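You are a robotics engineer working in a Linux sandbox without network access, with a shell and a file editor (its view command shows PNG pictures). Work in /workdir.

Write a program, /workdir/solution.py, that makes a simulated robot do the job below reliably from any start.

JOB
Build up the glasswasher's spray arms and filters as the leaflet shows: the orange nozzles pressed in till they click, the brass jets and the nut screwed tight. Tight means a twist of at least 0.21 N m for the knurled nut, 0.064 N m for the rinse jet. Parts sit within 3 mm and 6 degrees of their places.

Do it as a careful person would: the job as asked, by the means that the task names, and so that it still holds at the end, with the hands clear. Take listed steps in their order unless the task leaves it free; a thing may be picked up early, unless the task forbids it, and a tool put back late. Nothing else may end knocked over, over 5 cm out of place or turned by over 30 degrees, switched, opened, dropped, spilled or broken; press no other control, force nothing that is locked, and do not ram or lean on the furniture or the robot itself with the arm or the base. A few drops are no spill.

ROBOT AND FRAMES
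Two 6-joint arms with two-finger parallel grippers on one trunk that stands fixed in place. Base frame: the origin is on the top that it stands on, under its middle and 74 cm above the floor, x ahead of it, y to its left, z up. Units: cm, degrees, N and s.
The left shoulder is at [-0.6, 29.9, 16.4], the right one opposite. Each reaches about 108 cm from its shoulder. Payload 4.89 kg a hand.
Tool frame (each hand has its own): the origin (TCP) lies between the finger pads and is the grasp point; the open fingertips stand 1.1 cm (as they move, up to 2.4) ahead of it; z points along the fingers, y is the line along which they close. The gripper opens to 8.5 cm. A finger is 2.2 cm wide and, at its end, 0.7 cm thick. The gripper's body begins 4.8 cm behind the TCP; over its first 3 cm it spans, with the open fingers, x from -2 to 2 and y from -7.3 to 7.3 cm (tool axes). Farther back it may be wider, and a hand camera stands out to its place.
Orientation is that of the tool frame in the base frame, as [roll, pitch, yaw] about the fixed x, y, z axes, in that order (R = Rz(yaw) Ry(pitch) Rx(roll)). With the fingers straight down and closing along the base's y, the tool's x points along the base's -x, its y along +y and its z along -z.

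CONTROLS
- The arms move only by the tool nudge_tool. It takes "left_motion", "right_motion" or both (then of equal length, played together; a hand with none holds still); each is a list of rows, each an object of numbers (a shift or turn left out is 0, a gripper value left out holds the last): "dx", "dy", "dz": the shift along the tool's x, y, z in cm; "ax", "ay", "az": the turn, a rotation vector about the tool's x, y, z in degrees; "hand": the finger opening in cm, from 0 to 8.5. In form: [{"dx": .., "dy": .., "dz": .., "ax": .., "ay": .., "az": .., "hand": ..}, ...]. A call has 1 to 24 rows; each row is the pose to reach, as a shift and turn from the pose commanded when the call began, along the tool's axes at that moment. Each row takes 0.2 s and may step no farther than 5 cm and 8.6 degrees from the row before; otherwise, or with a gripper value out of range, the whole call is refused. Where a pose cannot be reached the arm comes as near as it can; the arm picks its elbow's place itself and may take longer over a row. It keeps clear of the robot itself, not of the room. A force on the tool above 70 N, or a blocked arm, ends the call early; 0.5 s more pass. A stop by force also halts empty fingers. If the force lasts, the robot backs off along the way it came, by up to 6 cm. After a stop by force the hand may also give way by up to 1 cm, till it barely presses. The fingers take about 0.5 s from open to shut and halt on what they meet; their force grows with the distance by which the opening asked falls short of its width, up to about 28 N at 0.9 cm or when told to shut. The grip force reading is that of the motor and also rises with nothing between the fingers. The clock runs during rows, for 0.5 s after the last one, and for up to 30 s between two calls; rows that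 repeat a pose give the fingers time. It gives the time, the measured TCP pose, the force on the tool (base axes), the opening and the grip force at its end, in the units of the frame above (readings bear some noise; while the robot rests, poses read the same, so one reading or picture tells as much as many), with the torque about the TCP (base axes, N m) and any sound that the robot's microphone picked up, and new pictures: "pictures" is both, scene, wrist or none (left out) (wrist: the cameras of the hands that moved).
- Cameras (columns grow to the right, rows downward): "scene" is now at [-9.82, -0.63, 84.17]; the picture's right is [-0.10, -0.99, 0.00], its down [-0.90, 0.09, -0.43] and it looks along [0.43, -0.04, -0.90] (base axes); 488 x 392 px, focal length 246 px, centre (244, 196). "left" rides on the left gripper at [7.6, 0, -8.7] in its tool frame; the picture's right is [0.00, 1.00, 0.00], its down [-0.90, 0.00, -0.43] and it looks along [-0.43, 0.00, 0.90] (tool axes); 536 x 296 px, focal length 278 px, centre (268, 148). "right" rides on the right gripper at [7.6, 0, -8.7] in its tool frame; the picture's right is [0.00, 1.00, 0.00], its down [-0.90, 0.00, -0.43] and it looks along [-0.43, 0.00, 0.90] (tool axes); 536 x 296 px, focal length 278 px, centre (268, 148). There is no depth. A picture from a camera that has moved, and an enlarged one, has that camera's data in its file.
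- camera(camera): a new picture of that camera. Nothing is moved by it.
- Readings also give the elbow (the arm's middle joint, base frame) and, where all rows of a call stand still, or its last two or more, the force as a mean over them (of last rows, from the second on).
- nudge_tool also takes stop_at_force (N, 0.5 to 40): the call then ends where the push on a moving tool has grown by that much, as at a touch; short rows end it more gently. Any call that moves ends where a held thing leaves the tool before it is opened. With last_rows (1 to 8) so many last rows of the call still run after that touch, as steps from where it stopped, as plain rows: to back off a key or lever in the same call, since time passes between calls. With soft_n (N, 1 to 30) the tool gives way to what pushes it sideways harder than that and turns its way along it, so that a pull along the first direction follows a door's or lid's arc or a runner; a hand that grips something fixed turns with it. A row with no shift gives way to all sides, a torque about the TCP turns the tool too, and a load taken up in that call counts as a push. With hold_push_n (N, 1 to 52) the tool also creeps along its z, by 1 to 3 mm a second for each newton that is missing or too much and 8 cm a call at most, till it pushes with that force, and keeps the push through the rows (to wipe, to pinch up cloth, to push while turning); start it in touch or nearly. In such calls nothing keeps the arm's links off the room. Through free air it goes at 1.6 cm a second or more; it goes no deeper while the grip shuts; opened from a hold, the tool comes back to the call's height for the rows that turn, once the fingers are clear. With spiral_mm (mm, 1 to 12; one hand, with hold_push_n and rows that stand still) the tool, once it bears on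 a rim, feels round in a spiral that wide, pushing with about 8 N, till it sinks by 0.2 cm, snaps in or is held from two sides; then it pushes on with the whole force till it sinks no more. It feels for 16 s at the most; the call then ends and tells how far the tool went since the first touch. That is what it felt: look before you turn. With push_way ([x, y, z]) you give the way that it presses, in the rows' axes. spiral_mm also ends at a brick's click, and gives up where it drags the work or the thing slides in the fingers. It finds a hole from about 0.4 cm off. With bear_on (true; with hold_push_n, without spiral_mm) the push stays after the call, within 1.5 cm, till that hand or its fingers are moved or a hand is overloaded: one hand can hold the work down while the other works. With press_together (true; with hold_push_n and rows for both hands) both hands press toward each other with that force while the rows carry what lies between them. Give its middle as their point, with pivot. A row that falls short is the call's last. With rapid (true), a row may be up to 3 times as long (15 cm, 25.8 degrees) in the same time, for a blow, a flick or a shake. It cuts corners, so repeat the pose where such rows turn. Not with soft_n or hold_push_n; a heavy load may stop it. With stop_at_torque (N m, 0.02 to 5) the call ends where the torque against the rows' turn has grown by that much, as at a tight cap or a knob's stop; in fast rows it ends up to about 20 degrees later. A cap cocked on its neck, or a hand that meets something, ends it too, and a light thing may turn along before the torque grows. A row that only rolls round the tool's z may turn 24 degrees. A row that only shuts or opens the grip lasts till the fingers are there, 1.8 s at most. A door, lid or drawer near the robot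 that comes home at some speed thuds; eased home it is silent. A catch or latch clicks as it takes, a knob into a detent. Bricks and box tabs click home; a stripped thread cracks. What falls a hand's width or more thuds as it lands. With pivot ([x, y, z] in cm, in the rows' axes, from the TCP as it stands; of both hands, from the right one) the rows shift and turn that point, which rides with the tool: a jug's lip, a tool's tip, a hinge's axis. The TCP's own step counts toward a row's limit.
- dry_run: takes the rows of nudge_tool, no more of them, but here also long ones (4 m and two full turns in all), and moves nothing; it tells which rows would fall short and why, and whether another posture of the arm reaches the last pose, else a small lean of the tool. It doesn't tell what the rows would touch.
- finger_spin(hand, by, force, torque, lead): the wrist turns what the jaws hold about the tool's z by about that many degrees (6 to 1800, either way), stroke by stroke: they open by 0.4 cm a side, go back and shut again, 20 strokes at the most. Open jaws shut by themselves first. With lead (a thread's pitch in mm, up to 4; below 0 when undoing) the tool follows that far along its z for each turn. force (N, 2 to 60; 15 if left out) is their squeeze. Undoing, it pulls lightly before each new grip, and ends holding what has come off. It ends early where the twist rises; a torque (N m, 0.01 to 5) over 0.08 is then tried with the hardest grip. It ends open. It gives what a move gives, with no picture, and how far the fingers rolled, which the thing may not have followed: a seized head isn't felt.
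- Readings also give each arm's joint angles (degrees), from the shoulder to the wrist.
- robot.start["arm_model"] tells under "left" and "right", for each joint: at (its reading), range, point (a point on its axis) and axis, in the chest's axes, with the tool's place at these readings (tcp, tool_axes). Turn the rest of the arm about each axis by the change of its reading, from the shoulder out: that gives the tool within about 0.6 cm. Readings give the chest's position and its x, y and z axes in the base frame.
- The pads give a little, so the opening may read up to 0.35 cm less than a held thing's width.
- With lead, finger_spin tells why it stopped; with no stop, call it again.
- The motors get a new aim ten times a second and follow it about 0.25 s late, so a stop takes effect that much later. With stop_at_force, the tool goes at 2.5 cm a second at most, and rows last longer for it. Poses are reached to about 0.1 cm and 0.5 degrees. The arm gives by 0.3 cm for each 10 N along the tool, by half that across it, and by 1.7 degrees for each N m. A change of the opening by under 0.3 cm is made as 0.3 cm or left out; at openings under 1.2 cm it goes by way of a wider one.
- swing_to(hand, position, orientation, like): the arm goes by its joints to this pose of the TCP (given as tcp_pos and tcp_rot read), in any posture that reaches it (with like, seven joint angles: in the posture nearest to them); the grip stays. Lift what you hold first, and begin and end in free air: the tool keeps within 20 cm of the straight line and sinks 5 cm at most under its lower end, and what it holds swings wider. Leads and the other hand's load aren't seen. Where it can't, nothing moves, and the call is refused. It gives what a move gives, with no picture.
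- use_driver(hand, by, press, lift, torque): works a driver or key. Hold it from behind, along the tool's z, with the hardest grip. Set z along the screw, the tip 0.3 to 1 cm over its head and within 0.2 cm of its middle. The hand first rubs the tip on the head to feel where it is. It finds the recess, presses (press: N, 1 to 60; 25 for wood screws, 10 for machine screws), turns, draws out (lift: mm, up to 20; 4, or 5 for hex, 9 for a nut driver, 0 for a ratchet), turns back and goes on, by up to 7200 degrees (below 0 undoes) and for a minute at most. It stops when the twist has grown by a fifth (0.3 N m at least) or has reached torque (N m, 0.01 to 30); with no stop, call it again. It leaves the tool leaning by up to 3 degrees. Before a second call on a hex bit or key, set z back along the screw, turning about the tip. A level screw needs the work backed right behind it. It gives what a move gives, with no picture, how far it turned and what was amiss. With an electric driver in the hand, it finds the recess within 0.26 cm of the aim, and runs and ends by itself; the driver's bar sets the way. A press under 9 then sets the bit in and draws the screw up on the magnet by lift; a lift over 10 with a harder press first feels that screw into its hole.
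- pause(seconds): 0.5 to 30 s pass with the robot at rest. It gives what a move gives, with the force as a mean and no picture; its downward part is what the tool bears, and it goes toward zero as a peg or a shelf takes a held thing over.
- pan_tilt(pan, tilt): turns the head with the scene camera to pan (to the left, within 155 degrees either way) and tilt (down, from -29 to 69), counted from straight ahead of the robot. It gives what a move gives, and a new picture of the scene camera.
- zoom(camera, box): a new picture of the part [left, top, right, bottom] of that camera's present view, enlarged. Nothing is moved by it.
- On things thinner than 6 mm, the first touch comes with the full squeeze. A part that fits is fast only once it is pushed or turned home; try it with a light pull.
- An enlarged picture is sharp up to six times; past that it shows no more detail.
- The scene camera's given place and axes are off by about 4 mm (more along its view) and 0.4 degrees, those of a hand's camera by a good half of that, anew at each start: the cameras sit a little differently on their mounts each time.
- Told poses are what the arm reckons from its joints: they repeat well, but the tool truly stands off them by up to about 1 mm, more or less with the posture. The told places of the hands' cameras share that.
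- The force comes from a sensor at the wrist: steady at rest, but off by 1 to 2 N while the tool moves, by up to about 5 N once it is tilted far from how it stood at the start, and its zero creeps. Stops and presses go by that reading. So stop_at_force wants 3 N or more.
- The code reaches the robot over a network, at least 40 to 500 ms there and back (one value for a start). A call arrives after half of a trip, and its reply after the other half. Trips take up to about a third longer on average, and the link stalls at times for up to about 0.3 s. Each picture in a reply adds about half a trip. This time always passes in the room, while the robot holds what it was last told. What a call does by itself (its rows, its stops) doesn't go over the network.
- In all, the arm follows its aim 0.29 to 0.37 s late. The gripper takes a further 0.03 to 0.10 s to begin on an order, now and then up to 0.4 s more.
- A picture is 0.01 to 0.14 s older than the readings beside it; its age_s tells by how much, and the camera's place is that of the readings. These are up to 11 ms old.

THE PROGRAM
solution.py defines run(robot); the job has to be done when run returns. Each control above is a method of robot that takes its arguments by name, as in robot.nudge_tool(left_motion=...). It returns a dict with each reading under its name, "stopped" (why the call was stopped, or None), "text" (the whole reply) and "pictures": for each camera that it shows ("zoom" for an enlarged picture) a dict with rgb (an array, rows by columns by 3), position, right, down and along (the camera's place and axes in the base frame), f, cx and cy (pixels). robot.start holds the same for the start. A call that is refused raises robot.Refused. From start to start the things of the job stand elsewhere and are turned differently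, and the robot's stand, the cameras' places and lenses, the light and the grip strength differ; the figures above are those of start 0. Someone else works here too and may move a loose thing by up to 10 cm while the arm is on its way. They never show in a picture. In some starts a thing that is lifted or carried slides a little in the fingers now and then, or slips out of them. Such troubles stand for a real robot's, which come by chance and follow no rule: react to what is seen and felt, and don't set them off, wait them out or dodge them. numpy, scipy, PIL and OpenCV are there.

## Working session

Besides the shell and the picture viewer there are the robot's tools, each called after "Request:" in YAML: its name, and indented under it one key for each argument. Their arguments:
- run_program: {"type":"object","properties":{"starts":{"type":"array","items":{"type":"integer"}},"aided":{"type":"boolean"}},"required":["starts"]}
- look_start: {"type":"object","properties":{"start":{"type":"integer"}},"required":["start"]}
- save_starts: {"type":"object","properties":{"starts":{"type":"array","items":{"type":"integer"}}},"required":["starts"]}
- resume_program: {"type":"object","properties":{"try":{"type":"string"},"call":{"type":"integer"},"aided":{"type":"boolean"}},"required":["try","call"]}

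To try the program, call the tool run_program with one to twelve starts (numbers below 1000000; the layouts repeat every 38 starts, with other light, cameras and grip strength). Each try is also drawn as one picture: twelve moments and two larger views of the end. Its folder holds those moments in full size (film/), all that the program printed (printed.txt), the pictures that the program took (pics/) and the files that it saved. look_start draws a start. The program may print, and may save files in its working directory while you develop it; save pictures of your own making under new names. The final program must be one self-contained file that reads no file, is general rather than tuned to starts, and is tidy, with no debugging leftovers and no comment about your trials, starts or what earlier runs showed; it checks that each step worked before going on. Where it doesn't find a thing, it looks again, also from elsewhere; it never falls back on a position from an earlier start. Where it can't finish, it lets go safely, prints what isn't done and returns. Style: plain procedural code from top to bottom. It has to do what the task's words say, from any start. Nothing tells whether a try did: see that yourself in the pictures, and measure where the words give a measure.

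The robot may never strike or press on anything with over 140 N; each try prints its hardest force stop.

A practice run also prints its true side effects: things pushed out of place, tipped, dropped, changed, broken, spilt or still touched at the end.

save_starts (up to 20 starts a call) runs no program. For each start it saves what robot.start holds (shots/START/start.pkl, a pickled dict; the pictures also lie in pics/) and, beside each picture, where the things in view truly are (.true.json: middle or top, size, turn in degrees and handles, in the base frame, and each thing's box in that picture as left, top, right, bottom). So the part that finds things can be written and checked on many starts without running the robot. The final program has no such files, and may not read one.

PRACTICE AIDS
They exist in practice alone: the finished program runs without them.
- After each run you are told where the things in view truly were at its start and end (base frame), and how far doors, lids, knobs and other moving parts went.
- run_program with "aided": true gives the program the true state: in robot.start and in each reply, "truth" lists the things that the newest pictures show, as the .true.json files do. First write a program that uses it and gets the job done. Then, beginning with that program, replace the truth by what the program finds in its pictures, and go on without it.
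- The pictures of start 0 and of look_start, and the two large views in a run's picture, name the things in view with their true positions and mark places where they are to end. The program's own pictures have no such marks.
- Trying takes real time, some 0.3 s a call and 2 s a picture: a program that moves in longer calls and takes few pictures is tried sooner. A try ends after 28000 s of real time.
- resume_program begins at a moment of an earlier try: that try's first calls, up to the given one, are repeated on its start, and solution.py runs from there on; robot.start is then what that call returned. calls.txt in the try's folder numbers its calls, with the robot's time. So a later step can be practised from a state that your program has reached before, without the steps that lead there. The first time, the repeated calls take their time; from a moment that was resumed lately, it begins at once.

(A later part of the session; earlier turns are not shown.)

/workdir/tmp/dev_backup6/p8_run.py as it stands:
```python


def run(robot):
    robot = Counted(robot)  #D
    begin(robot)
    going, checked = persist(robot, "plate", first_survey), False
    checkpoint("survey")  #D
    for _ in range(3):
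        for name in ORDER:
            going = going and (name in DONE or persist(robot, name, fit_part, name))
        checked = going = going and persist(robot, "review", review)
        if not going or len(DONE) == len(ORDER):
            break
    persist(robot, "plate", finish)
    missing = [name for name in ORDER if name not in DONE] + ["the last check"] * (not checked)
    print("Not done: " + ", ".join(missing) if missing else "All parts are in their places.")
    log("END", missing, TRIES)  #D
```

```bash
cd /workdir; cat dev/p1_model.py
```

```text
"""Build up the glasswasher's spray arms and filters as the leaflet shows.

The head camera finds the parts and the hand cameras measure them, both by fitting
edge models. Every move is planned clear of what was found. Units: cm, degrees, N.
Poses are 4 x 4 matrices; a part's z axis points up when it is in its place.
"""
import itertools
import re

import cv2
import numpy as np
from scipy import ndimage
from scipy.optimize import linear_sum_assignment
from scipy.spatial import KDTree
from scipy.spatial.transform import Rotation

RANDOM = np.random.default_rng(0)
READ = {}      # the latest readings
HEARD = []     # the snaps and clicks so far
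AIM = {}       # hand -> the pose last commanded
AIM_WEIGHT = dict(left=1, right=1)  # on how many readings that pose rests
ASKED = {}     # hand -> the opening last commanded
LENS = {}      # camera -> correction of its told pose
FIRST = {}     # hand -> its camera's first picture
SURVEYS = []   # the first and the latest picture of the table from the head
WORLD = {}     # name -> {"kind", "pose"} of all that has been found
HELD = {}      # hand -> (name, pose in the tool's frame)
SEATED = {}    # name -> pose, relative to its place, of a part that has been put there
DONE = set()   # the names of the parts that are home and fast
TRIES = {}     # name -> setbacks so far
REFUTED = []   # (kind, point) where a close look did not find that kind
BUMPED = []    # the tool's poses that the fingers could not get to


# ---------------------------------------------------------------- poses

def shift(x=0.0, y=0.0, z=0.0):
    pose = np.eye(4)
    pose[:3, 3] = x, y, z
    return pose


def turn(axis, degrees):
    i, j = {"x": (1, 2), "y": (2, 0), "z": (0, 1)}[axis]
    c, s = np.cos(np.radians(degrees)), np.sin(np.radians(degrees))
    pose = np.eye(4)
    pose[i, i], pose[i, j], pose[j, i], pose[j, j] = c, -s, s, c
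    return pose


def from_twist(twist):
    """The pose of a shift and a rotation vector."""
    pose = shift(*twist[:3])
    pose[:3, :3] = Rotation.from_rotvec(twist[3:], degrees=True).as_matrix()
    return pose


def to_twist(pose):
    return np.r_[pose[:3, 3], Rotation.from_matrix(pose[:3, :3]).as_rotvec(degrees=True)]


def inverse(pose):
    result = np.eye(4)
    result[:3, :3] = pose[:3, :3].T
    result[:3, 3] = -pose[:3, 3] @ pose[:3, :3]
    return result


def carry(pose, points):
    return np.asarray(points, float) @ pose[:3, :3].T + pose[:3, 3]


def length(vectors):
    return np.linalg.norm(vectors, axis=-1)


def angle(a, b):
    return np.degrees(np.arccos(np.clip(a @ b / length(a) / length(b), -1, 1)))


def heading(vector):
    return np.degrees(np.arctan2(vector[1], vector[0]))


def downward(yaw=0.0, tilt=0.0):
    """Fingers down; a tilt above zero leans the gripper's body toward its camera's side."""
    return turn("z", yaw) @ turn("y", 180 - tilt)


# ---------------------------------------------------------------- shapes

def box(low, high, pose=np.eye(4)):
    """A solid is (pose, half sizes, ring radius); a box has a ring radius below zero."""
    low, high = np.array(low, float), np.array(high, float)
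    return pose @ shift(*(low + high) / 2), (high - low) / 2, -1.0


def tube(outer, inner, low, high, x=0.0, y=0.0, pose=np.eye(4)):
    inner = inner or -outer
    half = np.array([(outer - inner) / 2, 1e3, (high - low) / 2])
    return pose @ shift(x, y, (low + high) / 2), half, (outer + inner) / 2


def placed(solids, pose):
    return [(pose @ own, half, ring) for own, half, ring in solids]


def packed(solids):
    poses, halves, rings = (np.array(column) for column in zip(*solids))
    return np.linalg.inv(poses)[:, :3].astype("f4"), halves.astype("f4"), rings.astype("f4")


def distances(points, pack):
    """Signed distance from each point to the nearest solid."""
    inverses, halves, rings = pack
    local = inverses[:, :, :3] @ points.T.astype("f4") + inverses[:, :, 3:]
    round_ = rings >= 0
    local[round_, 0] = np.hypot(local[round_, 0], local[round_, 1]) - rings[round_, None]
    over = np.abs(local) - halves[:, :, None]
    return (np.sqrt((np.maximum(over, 0) ** 2).sum(1)) + np.minimum(over.max(1), 0)).min(0)


def sweep(profile, x=0.0, y=0.0, core=(0.0, 0.0), pose=np.eye(4)):
    """A profile of (radius, height), led round a point or round a rectangle of half sizes core.

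    It runs upward on outer walls; its two ends only give the slopes of the outermost faces.
    """
    return np.array(profile, float), np.array(core, float), pose @ shift(x, y)


def hole_profile(radius, top):
    return [(radius + 1, top), (radius, top), (radius, top - 1)]


def round_shape(profile, tubes):
    """A turned part, from its visible profile and its tubes (outer, inner, low, high)."""
    tubes = np.array(tubes, float)
    return dict(sweeps=[sweep(profile)], solids=[tube(*one) for one in tubes], tubes=tubes,
                radius=tubes[:, 0].max(), low=tubes[:, 2].min(), high=tubes[:, 3].max())


def ring_shape(outer, inner, height, c=0.05, d=0.1):
    loop = [(inner + d, 0), (outer - c, 0), (outer, c), (outer, height - c), (outer - c, height),
            (inner + d, height), (inner, height - d), (inner, d)]
    return round_shape(loop + loop[:2], [(outer, inner, 0, height)])


def plug_shape(head, c, peg, depth, d, dot):
    profile = [(0, -depth), (peg - d, -depth), (peg, d - depth), (peg, 0), (head, 0), (head, 1.4 - c),
               (head - c, 1.4), (0, 1.4)]
    shape = round_shape(profile, [(head, 0, 0, 1.4), (peg, 0, -depth, 0)])
    shape["sweeps"].append(sweep([(0.5, 1.4), (dot, 1.4), (0, 1.4)]))
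    return shape


def arm_shape(half_width, thick, hub, hub_half, corner, holes, bore):
    sweeps = [sweep([(0, 0), (1.0, 0), (1.0, thick), (0, thick)], core=(11.0, half_width - 1.0)),
              sweep([(corner, thick - 1), (corner, hub), (0, hub)], core=(hub_half - corner, half_width - corner)),
              sweep(hole_profile(0.02, hub), core=(0.78, 0.78))]
    sweeps += [sweep(hole_profile(bore, thick), x, pose=face) for x in holes
               for face in (shift(), shift(z=thick) @ turn("x", 180))]
    solids = [box((-12, -half_width, 0), (12, half_width, thick)),
              box((-hub_half, -half_width, 0), (hub_half, half_width, hub))]
    return dict(sweeps=sweeps, solids=solids, radius=half_width, low=0.0, high=hub, holes=holes, thick=thick)


BOARD_TOP, PLATE_TOP, HUB_TOP, SQUARE_TOP, THREAD_TOP = 1.2, 3.4, 5.4, 13.0, 15.4
CUP_SEAT, PIPE_SEAT = (-5.2, 9.5), (-6.6, -11.5)
SOCKETS = ([(-10.7, 12.0 - 4.8 * i) for i in range(6)]
           + [(x, y) for x in (-10.0, -4.5) for y in (-19.0, -24.5)])
TRAY = box((-15, 38, -3), (14, 70, 3))     # beside the board, with tarts on it
LEAFLET_FACE = shift(-9.65) @ turn("y", 27)

SHAPES = {
    "board": dict(
        sweeps=[sweep([(0, 0.15), (0.1, 0.15), (0.1, BOARD_TOP - 0.2), (0, BOARD_TOP - 0.2)], core=(13.9, 35.9))],
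        solids=[box((-14, -36, 0), (14, 36, BOARD_TOP)), tube(0.8, 0, 0, 2.8, 9.0, -17.8)]
        + [tube(0.9, 0, 0, 2.2, x, y) for x, y in SOCKETS]),
    "leaflet": dict(
        sweeps=[sweep([(0.1, -0.3), (0.1, 0), (0, 0)], -14.85, core=(14.75, 20.9),
                      pose=LEAFLET_FACE @ turn("y", 90) @ turn("x", 180))],
        solids=[box((0, -21, -3), (9, 21, 29.7), LEAFLET_FACE), box((3, -21, -3), (10, 21, 24))]),
    "plate": dict(
        sweeps=[sweep([(1.5, 0), (1.5, PLATE_TOP - 0.05), (0, PLATE_TOP)], core=(7.5, 12.5)),
                sweep(hole_profile(2.49, PLATE_TOP - 0.02), *CUP_SEAT),
                sweep(hole_profile(1.27, PLATE_TOP - 0.02), *PIPE_SEAT),
                sweep([(3, PLATE_TOP), (2.39, PLATE_TOP), (2.39, HUB_TOP - 0.15), (2.24, HUB_TOP), (0, HUB_TOP)]),
                sweep([(1, HUB_TOP), (0.02, HUB_TOP), (0.02, SQUARE_TOP - 0.3), (-0.16, SQUARE_TOP),
                       (-0.5, SQUARE_TOP)], core=(0.76, 0.76)),
                sweep([(0.6, SQUARE_TOP), (0.38, SQUARE_TOP), (0.38, THREAD_TOP - 0.28), (0.27, THREAD_TOP),
                       (0, THREAD_TOP)])],
        solids=[box((-9, -14, 0), (9, 14, PLATE_TOP)), tube(2.4, 0, 0, HUB_TOP),
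                box((-0.75, -0.75, 0), (0.75, 0.75, SQUARE_TOP - 0.1)), tube(0.4, 0, 0, THREAD_TOP)]),
    "overflow pipe": ring_shape(1.2, 0.86, 9.0, 0.12, 0.01),
    "filter cup": round_shape([(0, 0), (2.15, 0), (2.4, 0.25), (2.4, 0.7), (2.4, 3.2), (2.4, 3.8), (2.19, 3.8),
                               (2.035, 3.65), (2.035, 1)], [(2.4, 2.035, 0, 3.8), (2.4, 0, 0, 0.3)]),
    "fine sieve": round_shape([(0, 0), (1.75, 0), (2.0, 0.25), (2.0, 0.6), (0.65, 0.6), (0.65, 4.05), (0.5, 4.2),
                               (0, 4.2)], [(2.0, 0, 0, 0.6), (0.65, 0, 0, 4.2)]),
    "bearing ring": ring_shape(2.1, 1.165, 1.0),
    "wash arm": arm_shape(1.5, 1.6, 2.4, 1.88, 0.6, (-10.7, -7.6, -4.5, 4.5, 7.6, 10.7), 0.5),
    "wash nozzle": plug_shape(0.8, 0.185, 0.5, 0.9, 0.13, 0.27),
    "spacer sleeve": ring_shape(1.645, 1.17, 2.2),
    "rinse arm": arm_shape(1.2, 1.4, 2.0, 1.7, 0.4, (-10.5, -5.8, 5.8, 10.5), 0.39),
    "thrust washer": ring_shape(1.4, 0.44, 1.0),
    "knurled nut": round_shape([(0, 0.63), (1.56, 0.63), (1.56, 1.82), (1.48, 1.9), (0.425, 1.9), (0.425, 1)],
                               [(1.56, 0.425, 0.63, 1.9), (1.1, 0.425, 0, 0.63)]),
    "rinse jet": plug_shape(0.87, 0.12, 0.38, 0.5, 0.1, 0.14),
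}


# ---------------------------------------------------------------- the robot's body

SIDE = {"left": -1, "right": 1}
OTHER = {"left": "right", "right": "left"}
JOINT_LOW = np.array([-165, -90, 8, -60, 10, -170])
JOINT_HIGH = np.array([165, 105, 158, 265, 165, 170])
PARKED = np.array([40.0, -35, 70, 35, 90, 40])
CAMERA = shift(7.6, 0, -8.7) @ turn("y", -25.5) @ turn("z", 90)
TABLE = (-11, 64), (-51, 48)                                  # where parts are looked for
ROOM = [box((-40, -90, -9), (90, 90, 0)),                     # the table
        box((66, -90, 0), (90, 90, 120)),                     # the window
        box((18, -90, 0), (90, -59, 120)),                    # the shelf
        box((40, 48, 0), (90, 90, 30)),                       # the next job's things
        tube(5.5, 0, 0, 10), box((0, -2.7, 7), (7.7, 2.7, 10.5)),           # the head's stand
        tube(3.0, 0, 0, 80, pose=shift(0, 0, 10) @ turn("y", -11))]


def arm_frames(hand, q):
    """Frames at the shoulder, the elbow, the first wrist joint and the tool."""
    side = SIDE[hand]
    shoulder = shift(6, -42 * side, 16.4) @ turn("z", side * q[0]) @ turn("y", q[1])
    elbow = shoulder @ shift(z=42.5) @ turn("y", q[2])
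    wrist = elbow @ shift(z=39.2) @ turn("y", -q[3])
    tool = (wrist @ shift(10, 13.4 * side) @ turn("x", side * (90 - q[4])) @ turn("y", 180)
            @ turn("z", side * q[5]) @ shift(z=24.2))
    return shoulder, elbow, wrist, tool


def joints_for(hand, tool):
    """The joint angles that reach a pose with the elbow up, or None."""
    side = SIDE[hand]
    wrist = carry(tool, (0, 0, -24.2)) - (6, -42 * side, 16.4)
    radius = length(wrist[:2])
    if radius < 16:
        return None
    swing = heading(wrist) - side * np.degrees(np.arcsin(13.4 / radius))
    m = turn("z", -swing) @ tool @ turn("y", 180)
    pitch, roll, spin = np.degrees([np.arctan2(m[0, 2], m[2, 2]), np.arcsin(np.clip(-m[1, 2], -1, 1)),
                                    np.arctan2(m[1, 0], m[1, 1])])
    x, _, z = carry(turn("z", -swing), wrist) - carry(turn("y", pitch), (10, 0, 0))
    bend = (x * x + z * z - 42.5 ** 2 - 39.2 ** 2) / (2 * 42.5 * 39.2)
    if abs(bend) > 1:
        return None
    elbow = np.degrees(np.arccos(bend))
    lift = np.degrees(np.arctan2(x, z) - np.arctan2(39.2 * np.sqrt(1 - bend ** 2), 42.5 + 39.2 * bend))
    q = np.array([side * swing, lift, elbow, lift + elbow - pitch, 90 - side * roll, -side * spin])
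    return q if (q > JOINT_LOW).all() and (q < JOINT_HIGH).all() else None


def joints_now(hand):
    return np.delete(READ[hand + "_joint angles"], 2)


def tool_now(hand):
    pose = shift(*READ[hand + "_tcp_pos"])
    pose[:3, :3] = Rotation.from_euler("xyz", READ[hand + "_tcp_rot"], degrees=True).as_matrix()
    return pose


def fingertip(opening):
    """How far the fingertips stand ahead of the TCP."""
    return np.sqrt(5.75 ** 2 - (opening / 2 - 0.55) ** 2) - 3.3


def finger_solids(opening):
    tip, half = fingertip(opening), opening / 2
    finger = [box((-1.1, half, tip - 0.6), (1.1, half + 0.7, tip)),
              box((-1.3, half, tip - 6), (1.3, half + 1.5, tip - 0.6))]
    return finger + placed(finger, turn("z", 180))


def hand_balls(opening):
    """Balls (x, y, z, radius with a margin) that cover the gripper, in the tool's frame."""
    tip, half = fingertip(opening), opening / 2
    balls = [(x, half + y, tip - z, 0.04) for x in (-1.1, -0.37, 0.37, 1.1)
             for y, z in ((0, 0), (0.7, 0), (0, 0.6), (1.05, 0.58), (1.35, 0.75), (1.35, 1.6), (0, 1.6),
                          (1.35, 2.5), (0, 2.7), (1.4, 3.6))]
    balls += [(0, half + 1.3, tip - 5.1, 2.0), (0, 5.0 + half / 5, -5.6, 2.2), (0, 4.8 + half / 5, -7.8, 2.2),
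              (0, (half + 6) / 2, -4.3, 2.0), (0, 1.1, -6.9, 2.2), (0, 2.8, -6.9, 2.2), (0, 1.8, -9.2, 2.7),
              (-4.1, 0.6, -9.8, 2.2), (-4.1, 0.6, -11.4, 2.2)]
    balls += [(x, -y, z, r) for x, y, z, r in balls]
    balls += [(7.9, 0, -10.3, 3.0), (5, 0, -12, 2.0), (0, 0, -12, 4.4), (0, 0, -15, 4.6), (0, 0, -18.5, 5.0),
              (0, 0, -22, 5.2), (0, 0, -26, 5.4)]
    return np.array(balls)


def forearm_balls(hand, q):
    side = SIDE[hand]
    _, elbow, wrist, _ = arm_frames(hand, q)
    centres = np.r_[carry(elbow, [(0, 0, z) for z in (40, 33, 27, 21, 14, 7, 0)]),
                    carry(wrist, [(0, 6.5 * side, 0), (-2, 13.4 * side, 0), (4, 13.4 * side, 0)])]
    return np.c_[centres, [7.6] + [5.6] * 9]


def upper_arm(hand, q, margin=0.0):
    """The solids of an upper arm, its shoulder and its base, grown by a margin."""
    side, shoulder = SIDE[hand], arm_frames(hand, q)[0]
    return [tube(5.4 + margin, 0, 0, 42.5, 0, 13.8 * side, shoulder),
            tube(6.2 + margin, 0, 0, 21 + margin, pose=shoulder @ turn("x", -90 * side)),
            tube(7.6 + 0.85 * margin, 0, 0, 23 + margin, 6, -42 * side)]


def moved_balls(pose, balls):
    return np.c_[carry(pose, balls[:, :3]), balls[:, 3]]


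def least_gap(balls, pack):
    return (distances(balls[:, :3], pack) - balls[:, 3]).min()


def part_balls(kind):
    shape = SHAPES[kind]
    if "holes" in shape:
        return np.array([(x, 0, 1.2, 1.8) for x in np.linspace(-11, 11, 12)])
    return np.array([(outer * np.cos(a), outer * np.sin(a), z, 0.0) for outer, _, low, high in shape["tubes"]
                     for a in np.arange(12) * np.pi / 6 for z in np.linspace(low, high, int(high - low) // 2 + 2)])


def obstacles(hand, without=(), idle=PARKED, margin=3.0):
    """All that this hand and its arm must keep clear of, with the other arm at the angles idle."""
    solids = list(ROOM)
    skipped = set(without) | {name for name, _ in HELD.values()}
    for name, thing in WORLD.items():
        if name not in skipped:
            solids += placed(SHAPES[thing["kind"]]["solids"], thing["pose"])
    if "board" in WORLD:
        solids += placed([TRAY], WORLD["board"]["pose"])
    _, elbow, _, tool = arm_frames(OTHER[hand], idle)
    solids += upper_arm(OTHER[hand], idle, margin)
    solids += [tube(6, 0, -6, 45, pose=elbow), tube(10, 0, -30, 2, pose=tool)]
    return packed(solids)


def clearance(hand, tool, balls, pack, q=None):
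    """The least gap round the gripper's balls and its arm at a pose; below zero where it won't do."""
    q = joints_for(hand, tool) if q is None else q
    if q is None:
        return -99.0
    gripper = moved_balls(tool, balls)
    return min(least_gap(np.r_[gripper, forearm_balls(hand, q)], pack),
               least_gap(gripper, packed(upper_arm(hand, q, 1.4))))
```

```bash
cd /workdir; cat dev/p2_motion.py dev/p3_camera.py
```

```text
# ---------------------------------------------------------------- moving

class Setback(Exception):
    """A step did not go as planned and has to be tried afresh."""


def note(reply):
    READ.update(reply)
    HEARD.extend(re.findall(r"heard:.*(snap|click)", reply.get("text", "")))
    return reply


def opening_now(hand):
    return float(np.clip(READ[hand + "_gripper_width"], 0, 8.5))


def grips_something(hand):
    return opening_now(hand) > ASKED[hand] + 0.35


def resync(hand):
    """Take the measured pose for the commanded one, after a call that left it unknown."""
    AIM[hand], AIM_WEIGHT[hand] = tool_now(hand), 1


def send(robot, hand, poses, opening=None, **options):
    """One call of the arm through these poses."""
    start, back = AIM[hand], inverse(AIM[hand])
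    rows = [dict(zip(("dx", "dy", "dz", "ax", "ay", "az"), map(float, to_twist(back @ pose)))) for pose in poses]
    if opening is not None:
        ASKED[hand] = rows[0]["hand"] = float(np.clip(opening, 0, 8.5))
    reply = note(robot.nudge_tool(**{hand + "_motion": rows}, **options))
    AIM[hand] = poses[-1]
    if reply["stopped"] and "stop_at_force" in options:
        way = (poses[-1] - start)[:3, 3]
        AIM[hand] = shift(*way * ((tool_now(hand) - start)[:3, 3] @ way) / (way @ way + 1e-9)) @ start
    elif reply["stopped"] or "hold_push_n" in options:
        resync(hand)
    trace(hand, poses, opening, options, reply)  #D
    if hand in HELD and not grips_something(hand):
        raise Setback("the %s slipped from the fingers" % PARTS[HELD[hand][0]])
    return reply


def line(start, end, step=4.0):
    twist = to_twist(inverse(start) @ end)
    count = int(max(length(twist[:3]) / step, length(twist[3:]) / 7.0)) + 1
    return [start @ from_twist(twist * (i + 1) / count) for i in range(count)]


def follow(robot, hand, poses):
    """Move through free air; the readings, averaged over moves, keep the commanded pose known."""
    poses = poses + poses[-1:]
    for first in range(0, len(poses), 22):
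        reply = send(robot, hand, poses[first:first + 22])
        if reply["stopped"]:
            raise Setback("a move was stopped: %s" % reply["stopped"])
    error = to_twist(inverse(AIM[hand]) @ tool_now(hand))
    if length(error[:3]) > 0.25 or length(error[3:]) > 1:
        log("resync", hand, rd(error))  #D
        return resync(hand)
    AIM_WEIGHT[hand] = min(AIM_WEIGHT[hand] + 1, 6)
    AIM[hand] = AIM[hand] @ from_twist(error / AIM_WEIGHT[hand])


def slide(robot, hand, goal, step=4.0):
    follow(robot, hand, line(AIM[hand], goal, step))


def feel_toward(robot, hand, goal, force, step):
    """Move slowly toward a pose; tells whether a push of that force ended the move."""
    poses = line(AIM[hand], goal, step) + [goal]
    return any(send(robot, hand, poses[first:first + 24], stop_at_force=force)["stopped"]
               for first in range(0, len(poses), 24))


def line_up(robot, hand, goal, tip):
    """Bring a point of the tool to where it is at the goal: the arm moves in steps of 1 mm, a lean does the rest."""
    for _ in range(3):
        actual = tool_now(hand)
        miss = (carry(goal, tip) - carry(actual, tip)) * (1, 1, 0)
        if length(miss) < 0.025:
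            break
        lever = carry(actual, tip) - actual[:3, 3]
        lean = np.clip(np.degrees(np.cross(lever, miss) / (lever @ lever)), -1.2, 1.2)
        pose = from_twist(np.r_[0, 0, 0, lean]) @ AIM[hand]
        pose[:3, 3] = np.r_[np.clip(actual[:2, 3], goal[:2, 3] - 0.06, goal[:2, 3] + 0.06), goal[2, 3]]
        send(robot, hand, [pose] * 3)
    log("  line up", rd(miss[:2], 3))  #D


def joint_path(hand, start, end, fineness=1):
    count = int(np.abs(end - start).max() / 7.0) + 1
    while True:
        poses = [arm_frames(hand, q)[3] for q in np.linspace(start, end, count + 1)]
        worst = max(max(length(a[:3, 3] - b[:3, 3]) / 4.5,
                        np.degrees(np.arccos(min(1, (np.sum(a[:3, :3] * b[:3, :3]) - 1) / 2))) / 7.8)
                    for a, b in zip(poses, poses[1:]))
        if worst <= 1:
            return np.linspace(start, end, count * fineness + 1)[1:]
        count = int(count * worst) + 1


def carried_balls(hand, opening):
    balls = hand_balls(opening)
    if hand in HELD:
        name, in_hand = HELD[hand]
        balls = np.r_[balls, moved_balls(in_hand, part_balls(WORLD[name]["kind"]))]
    return balls


def room_test(hand, goal):
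    """A test of the poses on a way to these joint angles; near a cramped end it asks for less room."""
    balls, pack = carried_balls(hand, opening_now(hand)), obstacles(hand, idle=joints_now(OTHER[hand]))
    ends = [arm_frames(hand, q)[3] for q in (joints_now(hand), goal)]
    gaps = [clearance(hand, tool, balls, pack, q) for tool, q in zip(ends, (joints_now(hand), goal))]

    def has_room(tool, q=None):
        wanted = min(1.5, *(gap - 0.2 + 0.15 * length((tool - end)[:3, 3]) for gap, end in zip(gaps, ends)))
        return clearance(hand, tool, balls, pack, q) >= wanted

    return has_room


def route(hand, goal):
    """Legs between joint angles that lead to the goal, as direct as there is room for."""
    has_room, ends = room_test(hand, goal), [joints_now(hand), goal]
    tools = [arm_frames(hand, q)[3] for q in ends]
    lowest = min(tool[2, 3] for tool in tools)
    for attempt in range(400):
        height = lowest + (3 * attempt if attempt < 9 else RANDOM.uniform(0, 32))
        stray = 0 if attempt < 9 else min(8.0, attempt / 10)
        ways = [shift(*RANDOM.normal(0, stray, 2), max(0, height - tool[2, 3])) @ tool for tool in tools]
        ways = [joints_for(hand, way) if length(way[:3, 3] - tool[:3, 3]) > 0.1 else q
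                for way, tool, q in zip(ways, tools, ends)]
        if attempt >= 9 and attempt % 2:
            middle = shift(RANDOM.uniform(18, 42), RANDOM.uniform(-30, 30), max(height, 18))
            ways.insert(1, joints_for(hand, middle @ downward(RANDOM.uniform(-180, 180))))
        ways = ends[:1] + [q for q in ways if q is not None] + ends[1:]
        legs = [(a, b) for a, b in zip(ways, ways[1:]) if np.abs(a - b).max() > 0]
        if all(has_room(arm_frames(hand, q)[3], q)
               for a, b in legs for q in RANDOM.permutation(joint_path(hand, a, b, 3))):
            return legs
    raise Setback("no free way for the %s arm" % hand)


def low_ways(hand, goal):
    """Ways to carry a part to these joint angles, straight or in an arc, and as low as there is room for."""
    balls, pack = carried_balls(hand, opening_now(hand)), obstacles(hand, idle=joints_now(OTHER[hand]))
    has_room, start = room_test(hand, goal), joints_now(hand)
    tools = [arm_frames(hand, q)[3] for q in (start, *joint_path(hand, start, goal, 2))]
    points = np.array([(tool @ HELD[hand][1])[:3, 3] for tool in tools])
    shares = np.linspace(0, 1, len(tools))[:, None]
    for bulge in ((0, 0, 0), (-7, 0, 0), (7, 0, 0), (0, -7, 0), (0, 7, 0)):
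        track = (points[0] + shares * (points[-1] - points[0]) + np.sin(np.pi * shares) * bulge) * (1, 1, 0)
        level = [shift(*offset) @ tool for offset, tool in zip(track - points, tools)]
        heights = [next((z for z in range(3, 28) if clearance(hand, shift(z=z) @ tool, balls, pack) > 2.2), 28)
                   for tool in level]
        heights = ndimage.grey_closing(ndimage.maximum_filter1d(heights, 3), 9)
        stops = [tools[0]] + [shift(z=z) @ tool for z, tool in zip(heights, level)] + [tools[-1]]
        poses = [pose for a, b in zip(stops, stops[1:]) for pose in line(a, b, 2.0)]
        if all(map(has_room, poses)):
            yield poses


def swing_poses(hand, goal):
    """The poses on a way to these joint angles; a part is carried slowly and low, so that it can't fall far."""
    poses = [arm_frames(hand, q)[3] for a, b in route(hand, goal) for q in joint_path(hand, a, b, 1 + (hand in HELD))]
    ways = [poses, *low_ways(hand, goal)] if hand in HELD else [poses]
    return min(ways, key=lambda way: sum(carry(pose, (0, 0, 2.4))[2] ** 2 for pose in way))


def swing(robot, hand, goal):
    poses = swing_poses(hand, goal)
    follow(robot, hand, line(AIM[hand], poses[0]) + poses[1:])
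    if np.abs(joints_now(hand) - goal).max() > 8:
        raise Setback("the %s arm fell short" % hand)


def park(robot, hand):
    if np.abs(joints_now(hand) - PARKED).max() > 8:
        swing(robot, hand, PARKED)


def travel(robot, hand, goal):
    park(robot, OTHER[hand])
    q = joints_for(hand, goal)
    if q is None:
        raise Setback("a pose is out of reach")
    swing(robot, hand, q)


def set_fingers(robot, hand, opening):
    send(robot, hand, [AIM[hand]] * 2, opening)


# ---------------------------------------------------------------- taking pictures

def as_view(picture, camera):
    pose = shift(*picture["position"])
    pose[:3, :3] = np.column_stack([picture["right"], picture["down"], picture["along"]])
    return dict(rgb=np.asarray(picture["rgb"], "f4"), told=pose, camera=camera, f=picture["f"],
                centre=np.array([picture["cx"], picture["cy"]]) - 0.5)


def eye_pose(view):
    return view["told"] @ LENS.get(view["camera"], np.eye(4))


def project(view, points):
    seen = carry(inverse(eye_pose(view)), points)
    return view["centre"] + view["f"] * seen[..., :2] / np.maximum(seen[..., 2:], 0.1)


def at_height(view, pixels, height):
    """Where the rays through these pixels meet a level plane."""
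    eye = eye_pose(view)
    flat = (np.asarray(pixels, float) - view["centre"]) / view["f"]
    rays = flat @ eye[:3, :2].T + eye[:3, 2]
    return eye[:3, 3] + rays * (height - eye[2, 3]) / np.minimum(rays[..., 2:], -1e-3)


def enlarge(robot, camera, box_):
    picture = robot.zoom(camera=camera, box=[float(v) for v in box_])["pictures"]["zoom"]
    return as_view(picture, camera)


def close_up(robot, hand, point, radius):
    """A hand camera's picture of all within a radius of a point."""
    whole = FIRST[hand]
    seen = carry(inverse(tool_now(hand) @ CAMERA @ LENS.get(hand, np.eye(4))), point)
    size = np.array(whole["rgb"].shape[1::-1])
    half = size / 2 * np.clip(2 * whole["f"] * radius / seen[2] / size[1], 1 / 6, 1)
    middle = np.clip(size / 2 + whole["f"] * seen[:2] / seen[2], half, size - half)
    view = enlarge(robot, hand, np.r_[middle - half, middle + half])
    view["blockers"] = placed(finger_solids(opening_now(hand)), tool_now(hand))
    return view


def overview(robot, pan=0.0):
    """The table from the head, pieced together from enlarged pictures, with both arms out of the way."""
    for hand in SIDE:
        park(robot, hand)
    whole = as_view(note(robot.pan_tilt(pan=pan, tilt=66))["pictures"]["scene"], "scene")
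    size = np.array(whole["rgb"].shape[1::-1])
    corners = project(whole, [(x, y, 0) for x in TABLE[0] for y in TABLE[1]])
    low, high = np.maximum(corners.min(0), 0).astype(int), np.minimum(corners.max(0), size).astype(int)
    tile = size // 6
    centre = (whole["centre"] + 0.5 - low) * 6 - 0.5
    columns, rows = np.meshgrid(*(np.arange(n, dtype="f4") for n in (high - low) * 6))
    total, weights = np.zeros(rows.shape + (3,), "f4"), np.full(rows.shape, 1e-6, "f4")
    counts = np.ceil((high - low) / (tile - 3)).astype(int)
    for left in np.linspace(low[0], high[0] - tile[0], counts[0]).astype(int):
        for top in np.linspace(low[1], high[1] - tile[1], counts[1]).astype(int):
            piece = enlarge(robot, "scene", (left, top, left + tile[0], top + tile[1]))
            small = whole["rgb"][top:top + tile[1], left:left + tile[0]]
            ratios = (small + 1) / (cv2.resize(piece["rgb"], tuple(tile), interpolation=cv2.INTER_AREA) + 1)
            scale = piece["f"] / whole["f"] / 6
            u, v = ((grid - c) * scale + own for grid, c, own in zip((columns, rows), centre, piece["centre"]))
            weight = np.clip(np.minimum(np.minimum(u, size[0] - 1 - u), np.minimum(v, size[1] - 1 - v)), 0, 20)
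            shown = cv2.remap(piece["rgb"], u.astype("f4"), v.astype("f4"), cv2.INTER_LINEAR)
            total += shown * np.median(ratios, (0, 1)) * weight[..., None]
            weights += weight
    return dict(whole, rgb=total / weights[..., None], f=whole["f"] * 6, centre=centre, whole=whole,
                blockers=[solid for hand in SIDE for solid in upper_arm(hand, PARKED)])


def looking_at(point, yaw, tilt, distance):
    """The tool's pose that has a point in the middle of its camera's picture."""
    return shift(*point) @ downward(yaw, tilt) @ shift(*-carry(CAMERA, (0, 0, distance)))


def unrest(name):
    """A chance cost that grows with each setback, so that the next try goes another way."""
    return RANDOM.uniform(0, min(2.0, TRIES.get(name, 0) / 2))


def viewpoints(hand, point, name=None, distance=19.0):
    """Two free poses from which the hand's camera sees a point from well apart, as (cost, poses)."""
    balls, pack = carried_balls(hand, opening_now(hand)), obstacles(hand)
    sight = obstacles(hand, without=[name])
    options = []
    for tilt, extra in ((0, 0), (0, 6), (-20, 3), (20, 3), (35, 6)):
        for yaw in range(0, 360, 20):
            tool = looking_at(point, yaw, tilt, distance + extra)
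            if clearance(hand, tool, balls, pack) < 1.0:
                continue
            eye, q = (tool @ CAMERA)[:3, 3], joints_for(hand, tool)
            ray = np.linspace(point + (0, 0, 0.8), eye, 20)[2:]
            hidden = min(distances(ray, sight).min(), distances(ray, packed(upper_arm(hand, q))).min()) < 0.8
            cost = abs(tilt) / 20 + extra / 6 + abs(q[5]) / 120 + 4 * hidden + 2 * unrest(name)
            options.append((cost, tool, eye - point))
    pairs = [(a[0] + b[0] + max(0, 36 - angle(a[2], b[2])) / 4, [a[1], b[1]])
             for i, a in enumerate(options) for b in options[:i] if angle(a[2], b[2]) > 15]
    return min(pairs, key=lambda pair: pair[0], default=(99, []))


def look_round(robot, point, radius, distance, name=None, favoured=None):
    """Move the better placed hand to two sides of a point, and give a close picture at each."""
    options = {hand: viewpoints(hand, point, name, distance) for hand in SIDE if hand not in HELD}
    hand = min(options, key=lambda either: options[either][0] + 3 * (either != favoured))
    for tool in options[hand][1]:
        travel(robot, hand, tool)
        yield close_up(robot, hand, point, radius)
```

```bash
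cd /workdir; cat dev/p6_plan.py dev/p8_run.py
```

```text
# ---------------------------------------------------------------- choosing grips

# kind -> half width, the heights between which it is gripped, and how low fingers may reach at its place
GRIPS = {"overflow pipe": (1.2, 0.2, 8.8, 5.0), "filter cup": (2.4, 0.3, 3.8, 2.0),
         "fine sieve": (0.65, 0.8, 4.05, 3.05), "bearing ring": (2.1, 0, 1.0, 0.2), "wash arm": (1.5, 0, 2.4, 0.2),
         "wash nozzle": (0.8, 0, 1.22, 0.25), "spacer sleeve": (1.645, 0, 2.2, 0.4), "rinse arm": (1.2, 0, 2.0, 0.2),
         "thrust washer": (1.4, 0, 1.0, 0.2), "knurled nut": (1.56, 0.63, 1.82, 0.6),
         "rinse jet": (0.87, 0, 1.28, 0.25)}

# name -> what takes it, its pose there, and how far over that it meets the rim and is free to move sideways
SEATS = {"overflow pipe": ("plate", shift(*PIPE_SEAT, PLATE_TOP - 1.6), 1.6, 1.6),
         "filter cup": ("plate", shift(*CUP_SEAT, PLATE_TOP - 1.6), 1.6, 1.6),
         "fine sieve": ("filter cup", shift(z=0.4), 3.4, 3.4)}
for part, height, spin in (("bearing ring", HUB_TOP, 0), ("wash arm", 6.4, 90), ("spacer sleeve", 8.8, 0),
                           ("rinse arm", 11.0, 0), ("thrust washer", SQUARE_TOP, 0), ("knurled nut", 14.0, 0)):
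    rim = SQUARE_TOP if height < SQUARE_TOP else THREAD_TOP
    SEATS[part] = "plate", shift(z=height) @ turn("z", spin), rim - height, THREAD_TOP - height
for part, arm, depth in (("wash nozzle", "wash arm", 0.9), ("rinse jet", "rinse arm", 0.5)):
    for number, hole in enumerate(sorted(SHAPES[arm]["holes"], key=abs), 1):
        SEATS["%s %d" % (part, number)] = arm, shift(hole, 0, SHAPES[arm]["thick"]), depth, depth

# kind -> how far over its place it comes to bear before it is pressed or screwed home
PROUD = {"wash nozzle": 0.3, "knurled nut": 0.75, "rinse jet": 0.34}

# kind -> the twist to which it is screwed in, and the twist that it then has to withstand, in N m
THREADS = {"knurled nut": (0.3, 0.25), "rinse jet": (0.1, 0.085)}
PITCH = 0.125


def seat_of(name):
    return WORLD[SEATS[name][0]]["pose"] @ SEATS[name][1]


def grips(kind, tilt):
    """Places on a part for the middle of the fingertips' edge at one tilt of the tool, and how poor each is."""
    _, low, high, _ = GRIPS[kind]
    x, z = np.meshgrid(np.arange(-15, 16) / 10, np.arange(low - 1.5, high + 1.5, 0.05))
    edges = np.c_[x.ravel(), np.zeros(x.size), z.ravel()]
    wall = (np.linspace((0, 0, low), (0, 0, high), 40)[:, None] - edges) @ downward(0, tilt)[:3, :3]
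    touch = ramp(np.abs(wall[..., 0]), 1.1, 0.7) * ramp(wall[..., 2], 0, -0.3) * ramp(wall[..., 2], -3.2, -2.9)
    span = touch.mean(0) * (high - low)
    centre = (wall * touch[..., None]).sum(0) / (touch.sum(0)[:, None] + 1e-6)
    poor = (3 * ramp(span, min(high - low, 2.2), 0) + 0.4 * np.abs(centre[:, 0]) + 0.1 * np.abs(centre[:, 2] + 1)
            + 0.03 * np.abs(edges[:, 2] - (low + high) / 2))
    return edges[span > 0.3], poor[span > 0.3]


def lowest_corner(pose, edges, tilt, half_width):
    """How low the fingertips reach for each of these grips on a part at a pose."""
    rises = np.abs((pose @ downward(0, tilt))[2, :2])
    return carry(pose, edges)[:, 2] - rises @ (1.1, half_width + 1.0)


def ways_to_hold(name, lean):
    """Grips across a part that suit both where it lies and the lean at which it is to be set down.

    The lean is None for its place. Each way has a cost, the part's pose as gripped, the tool's pose on it,
    the width between the fingers and the part's pose as it is to rest.
    """
    kind, pose = WORLD[name]["kind"], WORLD[name]["pose"]
    half_width, _, _, lowest = GRIPS[kind]
    round_ = "tubes" in SHAPES[kind]
    if round_:
        pose = pose @ turn("z", heading(-pose[2, :2]))
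    bottom = place_of(WORLD[name])[2] - carry(resting(kind, 0, lean_of(pose)), middle_of(kind))[2]
    steepest = 65 if lean is not None else 0 if kind in THREADS else 30
    for tilt in range(-170, 181, 10):
        last_slant = abs(abs(tilt) - (lean or 0))
        if last_slant > steepest:
            continue
        edges, poor = grips(kind, tilt)
        rest = np.eye(4) if lean is None else resting(kind, 0, np.copysign(lean, tilt))
        suits = lowest_corner(rest, edges, tilt, half_width) > (lowest if lean is None else 0.2) - 0.01
        if lean is None and kind in THREADS:
            suits &= edges[:, 0] == 0
        for spin in range(0, 360, 15 if round_ else 180):
            spun = pose @ turn("z", spin)
            way = spun @ downward(0, tilt)
            slant = 180 - lean_of(way)
            if slant > 65:
                continue
            heights = lowest_corner(spun, edges, tilt, half_width) - bottom
            fitting = [np.where(suits & (heights > rise), poor, np.inf) for rise in (0.19, 0.6, 1.1, 1.5)]
            cost = (slant / 50) ** 2 + (last_slant / (25 if lean is None else 50)) ** 2 + abs(way[2, 1])
            for best in {costs.argmin() for costs in fitting if costs.min() < np.inf}:
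                grip = shift(*edges[best]) @ downward(0, tilt) @ shift(z=-fingertip(2 * half_width))
                yield dict(cost=cost + poor[best], pose=spun, grip=grip, width=2 * half_width, rest=rest)


def ways_to_shift(name):
    """Grips on any two opposite sides of a turned part, good enough to move it into the open as it lies."""
    pose, middle = WORLD[name]["pose"], place_of(WORLD[name])
    points = carry(pose, [(outer * np.cos(a), outer * np.sin(a), z) for a in np.arange(24) * np.pi / 12
                          for outer, _, low, high in SHAPES[PARTS[name]]["tubes"] for z in np.linspace(low, high, 15)])
    foot = np.r_[middle[:2], points[:, 2].min()]
    for yaw, tilt, aside, depth in itertools.product(range(0, 360, 15), (0, -15, 15, -30, 30, -50, 50, -62, 62),
                                                     (0, -0.45, 0.45, -0.85, 0.85), (1, 0.55, 0.25, -0.1, -0.5)):
        edge = shift(*middle) @ downward(yaw, tilt) @ shift(aside, 0, depth)
        x, y, z = carry(inverse(edge), points).T
        passed, pinched = y[(np.abs(x) < 1.4) & (z < 0.2)], y[(np.abs(x) < 0.95) & (z < -0.15)]
        clear = edge[2, 3] - 1.1 * abs(edge[2, 0]) > foot[2] + 0.2
        if clear and len(pinched) > 30 and np.ptp(passed) < min(7.2, np.ptp(pinched) + 0.2):
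            width, oblique = np.ptp(passed), abs(np.sin(2 * np.arcsin(np.clip(pose[:3, 2] @ edge[:3, 1], -1, 1))))
            tool = edge @ shift(0, passed.min() + width / 2, -fingertip(width))
            yield dict(cost=2 * oblique + 4 * width + abs(tilt) / 15 + 2 * abs(aside) + 2 * (1 - depth), pose=pose,
                       grip=inverse(pose) @ tool, width=width, rest=shift(*-foot) @ pose)


def ways_by_the_hub(name):
    """Grips along an arm, on the ends of its hub, to move it away from what it lies against."""
    shape = SHAPES[PARTS[name]]
    width = 2 * shape["solids"][1][1][0]
    for yaw, aside in itertools.product((90, 270), (0, -0.4, 0.4)):
        grip = shift(z=shape["thick"] + 0.12) @ downward(yaw) @ shift(aside, 0, -fingertip(width))
        yield dict(cost=2 * abs(aside), pose=WORLD[name]["pose"], grip=grip, width=width, rest=np.eye(4))


def ways_to_roll(name):
    """Grips on the hub of an arm that lies on its side, to tip it so far that it falls the right way up."""
    pose, shape, middle = WORLD[name]["pose"], SHAPES[PARTS[name]], shift(*middle_of(PARTS[name]))
    roll = np.copysign(45, pose[2, 1])
    rest = shift(z=(shape["radius"] + shape["high"] / 2) * np.sqrt(0.5)) @ turn("x", roll) @ inverse(middle)
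    for yaw in (0, 180):
        grip = middle @ turn("x", -2 * roll) @ downward(yaw) @ shift(z=-0.1 - fingertip(shape["high"]))
        yield dict(cost=0, pose=pose, grip=grip, width=shape["high"], rest=rest)


def way_out(name):
    """The shift that draws a part out from under the wash arm; zero if it doesn't lie there."""
    arm = seat_of("wash arm")
    x, y, z = carry(inverse(arm), place_of(WORLD[name]))
    under = "wash arm" in SEATED and abs(x) < 13 and abs(y) < 3.2 and z < 0
    return arm[:3, :3] @ (0, np.copysign(3.2, y) - y, 0.3) * under


def awkwardness(hand, tool, width, spare, offsets, pack):
    """How cramped the hand is as it opens, shuts, backs off and shifts by offsets; infinite where it can't."""
    opened, shut = hand_balls(width + spare), hand_balls(width)
    checks = [(tool, opened), (tool, shut)] + [(tool @ shift(z=-back), opened) for back in (5, 2.5, 1)]
    checks += [(shift(*offset) @ tool, shut) for offset in offsets]
    bumps = sum(length(off[:3, 3]) < 0.35 and off[2, 2] > 0.99 and abs(off[1, 1]) > 0.98
                for off in (inverse(tool) @ pose for pose in BUMPED))
    if bumps > 1 or any(clearance(hand, pose, balls, pack) < 0.03 for pose, balls in checks):
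        return np.inf
    q = joints_for(hand, tool)
    to_limits = np.minimum(q - JOINT_LOW, JOINT_HIGH - q)
    balls = moved_balls(tool, opened)
    strays = np.array([(x * far, y * far, 0) for far in (0.3, 0.8) for x, y in ((1, 0), (0, 1), (-1, 0), (0, -1))])
    gaps = distances((balls[:, :3] + strays[:, None]).reshape(-1, 3), pack).reshape(len(strays), -1) - balls[:, 3]
    to_trunk = least_gap(balls, packed(upper_arm(hand, q) + upper_arm(OTHER[hand], PARKED)))
    return ((gaps.min(1) < 0) @ np.repeat((1.2, 0.3), 4) + abs(q[5]) / 300 + 2 * ramp(to_limits, 15, 0).sum()
            + 6 * ramp(to_trunk, 6, 0) + 3 * bumps)


def free_spots(name):
    """Level places with room round them to set a part down, as (cost, point), the best first."""
    kind, pack = WORLD[name]["kind"], obstacles("left", without=[name])
    size = {"overflow pipe": 5.0, "wash arm": 12.0, "rinse arm": 12.0}.get(kind, SHAPES[kind]["radius"] + 0.8)
    around = np.array([(np.cos(a), np.sin(a), 0) for a in np.arange(12) * np.pi / 6])
    if "holes" in SHAPES[kind]:
        footprint = np.array([(x, y, 0) for x in np.linspace(-size, size, 13) for y in (-2.2, 0, 2.2)])
    else:
        footprint = np.concatenate([around * far for far in np.linspace(0, size, 4)])
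    surroundings = np.concatenate([around * far for far in (3.0, 4.0, 5.5)])
    spots = []
    for x in np.arange(18.0, 45, 1.5):
        for y in np.arange(-42.0, 42, 1.5):
            spot = np.array([x, y, floor_at((x, y, 0))])
            gaps = distances(np.r_[footprint, surroundings] + spot + (0, 0, 0.5), pack)
            if spot[2] < PLATE_TOP and np.abs(gaps[:len(footprint)] - 0.5).max() < 0.1:
                cost = 0.15 * (gaps < 0.4).sum() + length(spot - place_of(WORLD[name])) / 40 + abs(x - 30) / 30
                spots.append((cost + unrest(name), spot))
    chosen = []
    for cost, spot in sorted(spots, key=lambda pair: pair[0]):
        if len(chosen) < 20 and all(length(spot - other) > 4 + len(chosen) / 4 for _, other in chosen):
            chosen.append((cost, spot))
    return chosen


def best_release(hand, name, way, spots, packs):
    """The least awkward pose for a held part on one of these spots, or with none at its place, as (cost, pose)."""
    kind = WORLD[name]["kind"]
    spins = range(0, 360, 15 if "tubes" in SHAPES[kind] else 180)
    if spots is None:
        free = SEATS[name][3]
        rises = [(0, 0, height) for height in (free / 2, free, free + 3)]
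        goals = [(0, seat_of(name) @ turn("z", spin)) for spin in spins]
    else:
        rises = [(0, 0, 3)]
        goals = [(cost, shift(*spot) @ turn("z", spin) @ way["rest"]) for cost, spot in spots for spin in spins]
    best = (np.inf, None)
    for cost, pose in goals:
        if cost < best[0]:
            cost += awkwardness(hand, pose @ way["grip"], way["width"], 0.5, rises, packs[hand]) + unrest(name)
        for degrees in (-12, 12) if spots is None and kind == "wash nozzle" and cost < best[0] else ():
            turned = pose @ turn("z", degrees) @ way["grip"]
            cost += 5 * (clearance(hand, turned, hand_balls(way["width"]), packs[hand]) < 0.03)
        if cost < best[0] and abs(lean_of(pose) - 90) < 35:
            next_grip = shift(*carry(pose, middle_of(kind))) @ downward(heading(-pose[:3, 2]), 30) @ shift(z=-2.5)
            cost += min(awkwardness(either, next_grip, 2 * GRIPS[kind][0], 1.2, (), packs[either]) for either in SIDE)
        if cost < best[0]:
            best = cost, pose
    return best


def best_move(name, ways, spots, packs):
    """The cheapest of these ways, completed by the hand, the fingers' spare opening and the part's goal; or None."""
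    best, releases, out = dict(cost=np.inf), {}, way_out(name)
    offsets = [out + (0, 0, 3)] + [out] * int(out.any())
    for way, hand in itertools.product(sorted(ways, key=lambda one: one["cost"]), SIDE):
        for spare, penalty in ((1.2, 0), (0.6, 1)):
            cost = way["cost"] + penalty + unrest(name)
            if cost < best["cost"]:
                cost += awkwardness(hand, way["pose"] @ way["grip"], way["width"], spare, offsets, packs[hand])
            if cost < best["cost"]:
                key = hand, way["grip"].round(2).tobytes()
                if key not in releases:
                    releases[key] = best_release(hand, name, way, spots, packs)
                if cost + releases[key][0] < best["cost"]:
                    best = dict(way, cost=cost + releases[key][0], hand=hand, spare=spare, goal=releases[key][1],
                                final=spots is None)
    return best if "hand" in best else None


def plan_move(name, to_place):
    """How to take a part to its place, or else a step nearer: upright, on its side or just into the open."""
    kind, lean = PARTS[name], lean_of(WORLD[name]["pose"])
    choices = [ways_to_hold(name, None)] * to_place + [ways_to_hold(name, 0)]
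    if kind in ARMS:
        choices.append(ways_to_roll(name) if abs(lean - 90) < 20 else ways_by_the_hub(name))
    else:
        choices += [ways_to_hold(name, 90 if kind in FLAT_RINGS else 115)] * int(lean > 125) + [ways_to_shift(name)]
    choices, spots = [list(ways) for ways in choices], free_spots(name)
    for margin in (3.0, 1.5, 0.3):
        packs = {hand: obstacles(hand, without=[name], margin=margin) for hand in SIDE}
        for step, ways in enumerate(choices):
            move = best_move(name, ways, None if to_place and step == 0 else spots, packs)
            if move:
                return move
    return None


def run(robot):
    robot = Counted(robot)  #D
    begin(robot)
    going, checked = persist(robot, "plate", raise_hands) and persist(robot, "plate", first_survey), False
    checkpoint("survey")  #D
    for _ in range(3):
        for name in ORDER:
            going = going and (name in DONE or persist(robot, name, fit_part, name))
        checked = going = going and persist(robot, "review", review)
        if not going or len(DONE) == len(ORDER):
            break
    persist(robot, "plate", finish)
    missing = [name for name in ORDER if name not in DONE] + ["the last check"] * (not checked)
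    print("Clicks heard: %d" % len(HEARD))
    print("Not done: " + ", ".join(missing) if missing else "All parts are in their places.")
    log("END", missing, TRIES)  #D
```

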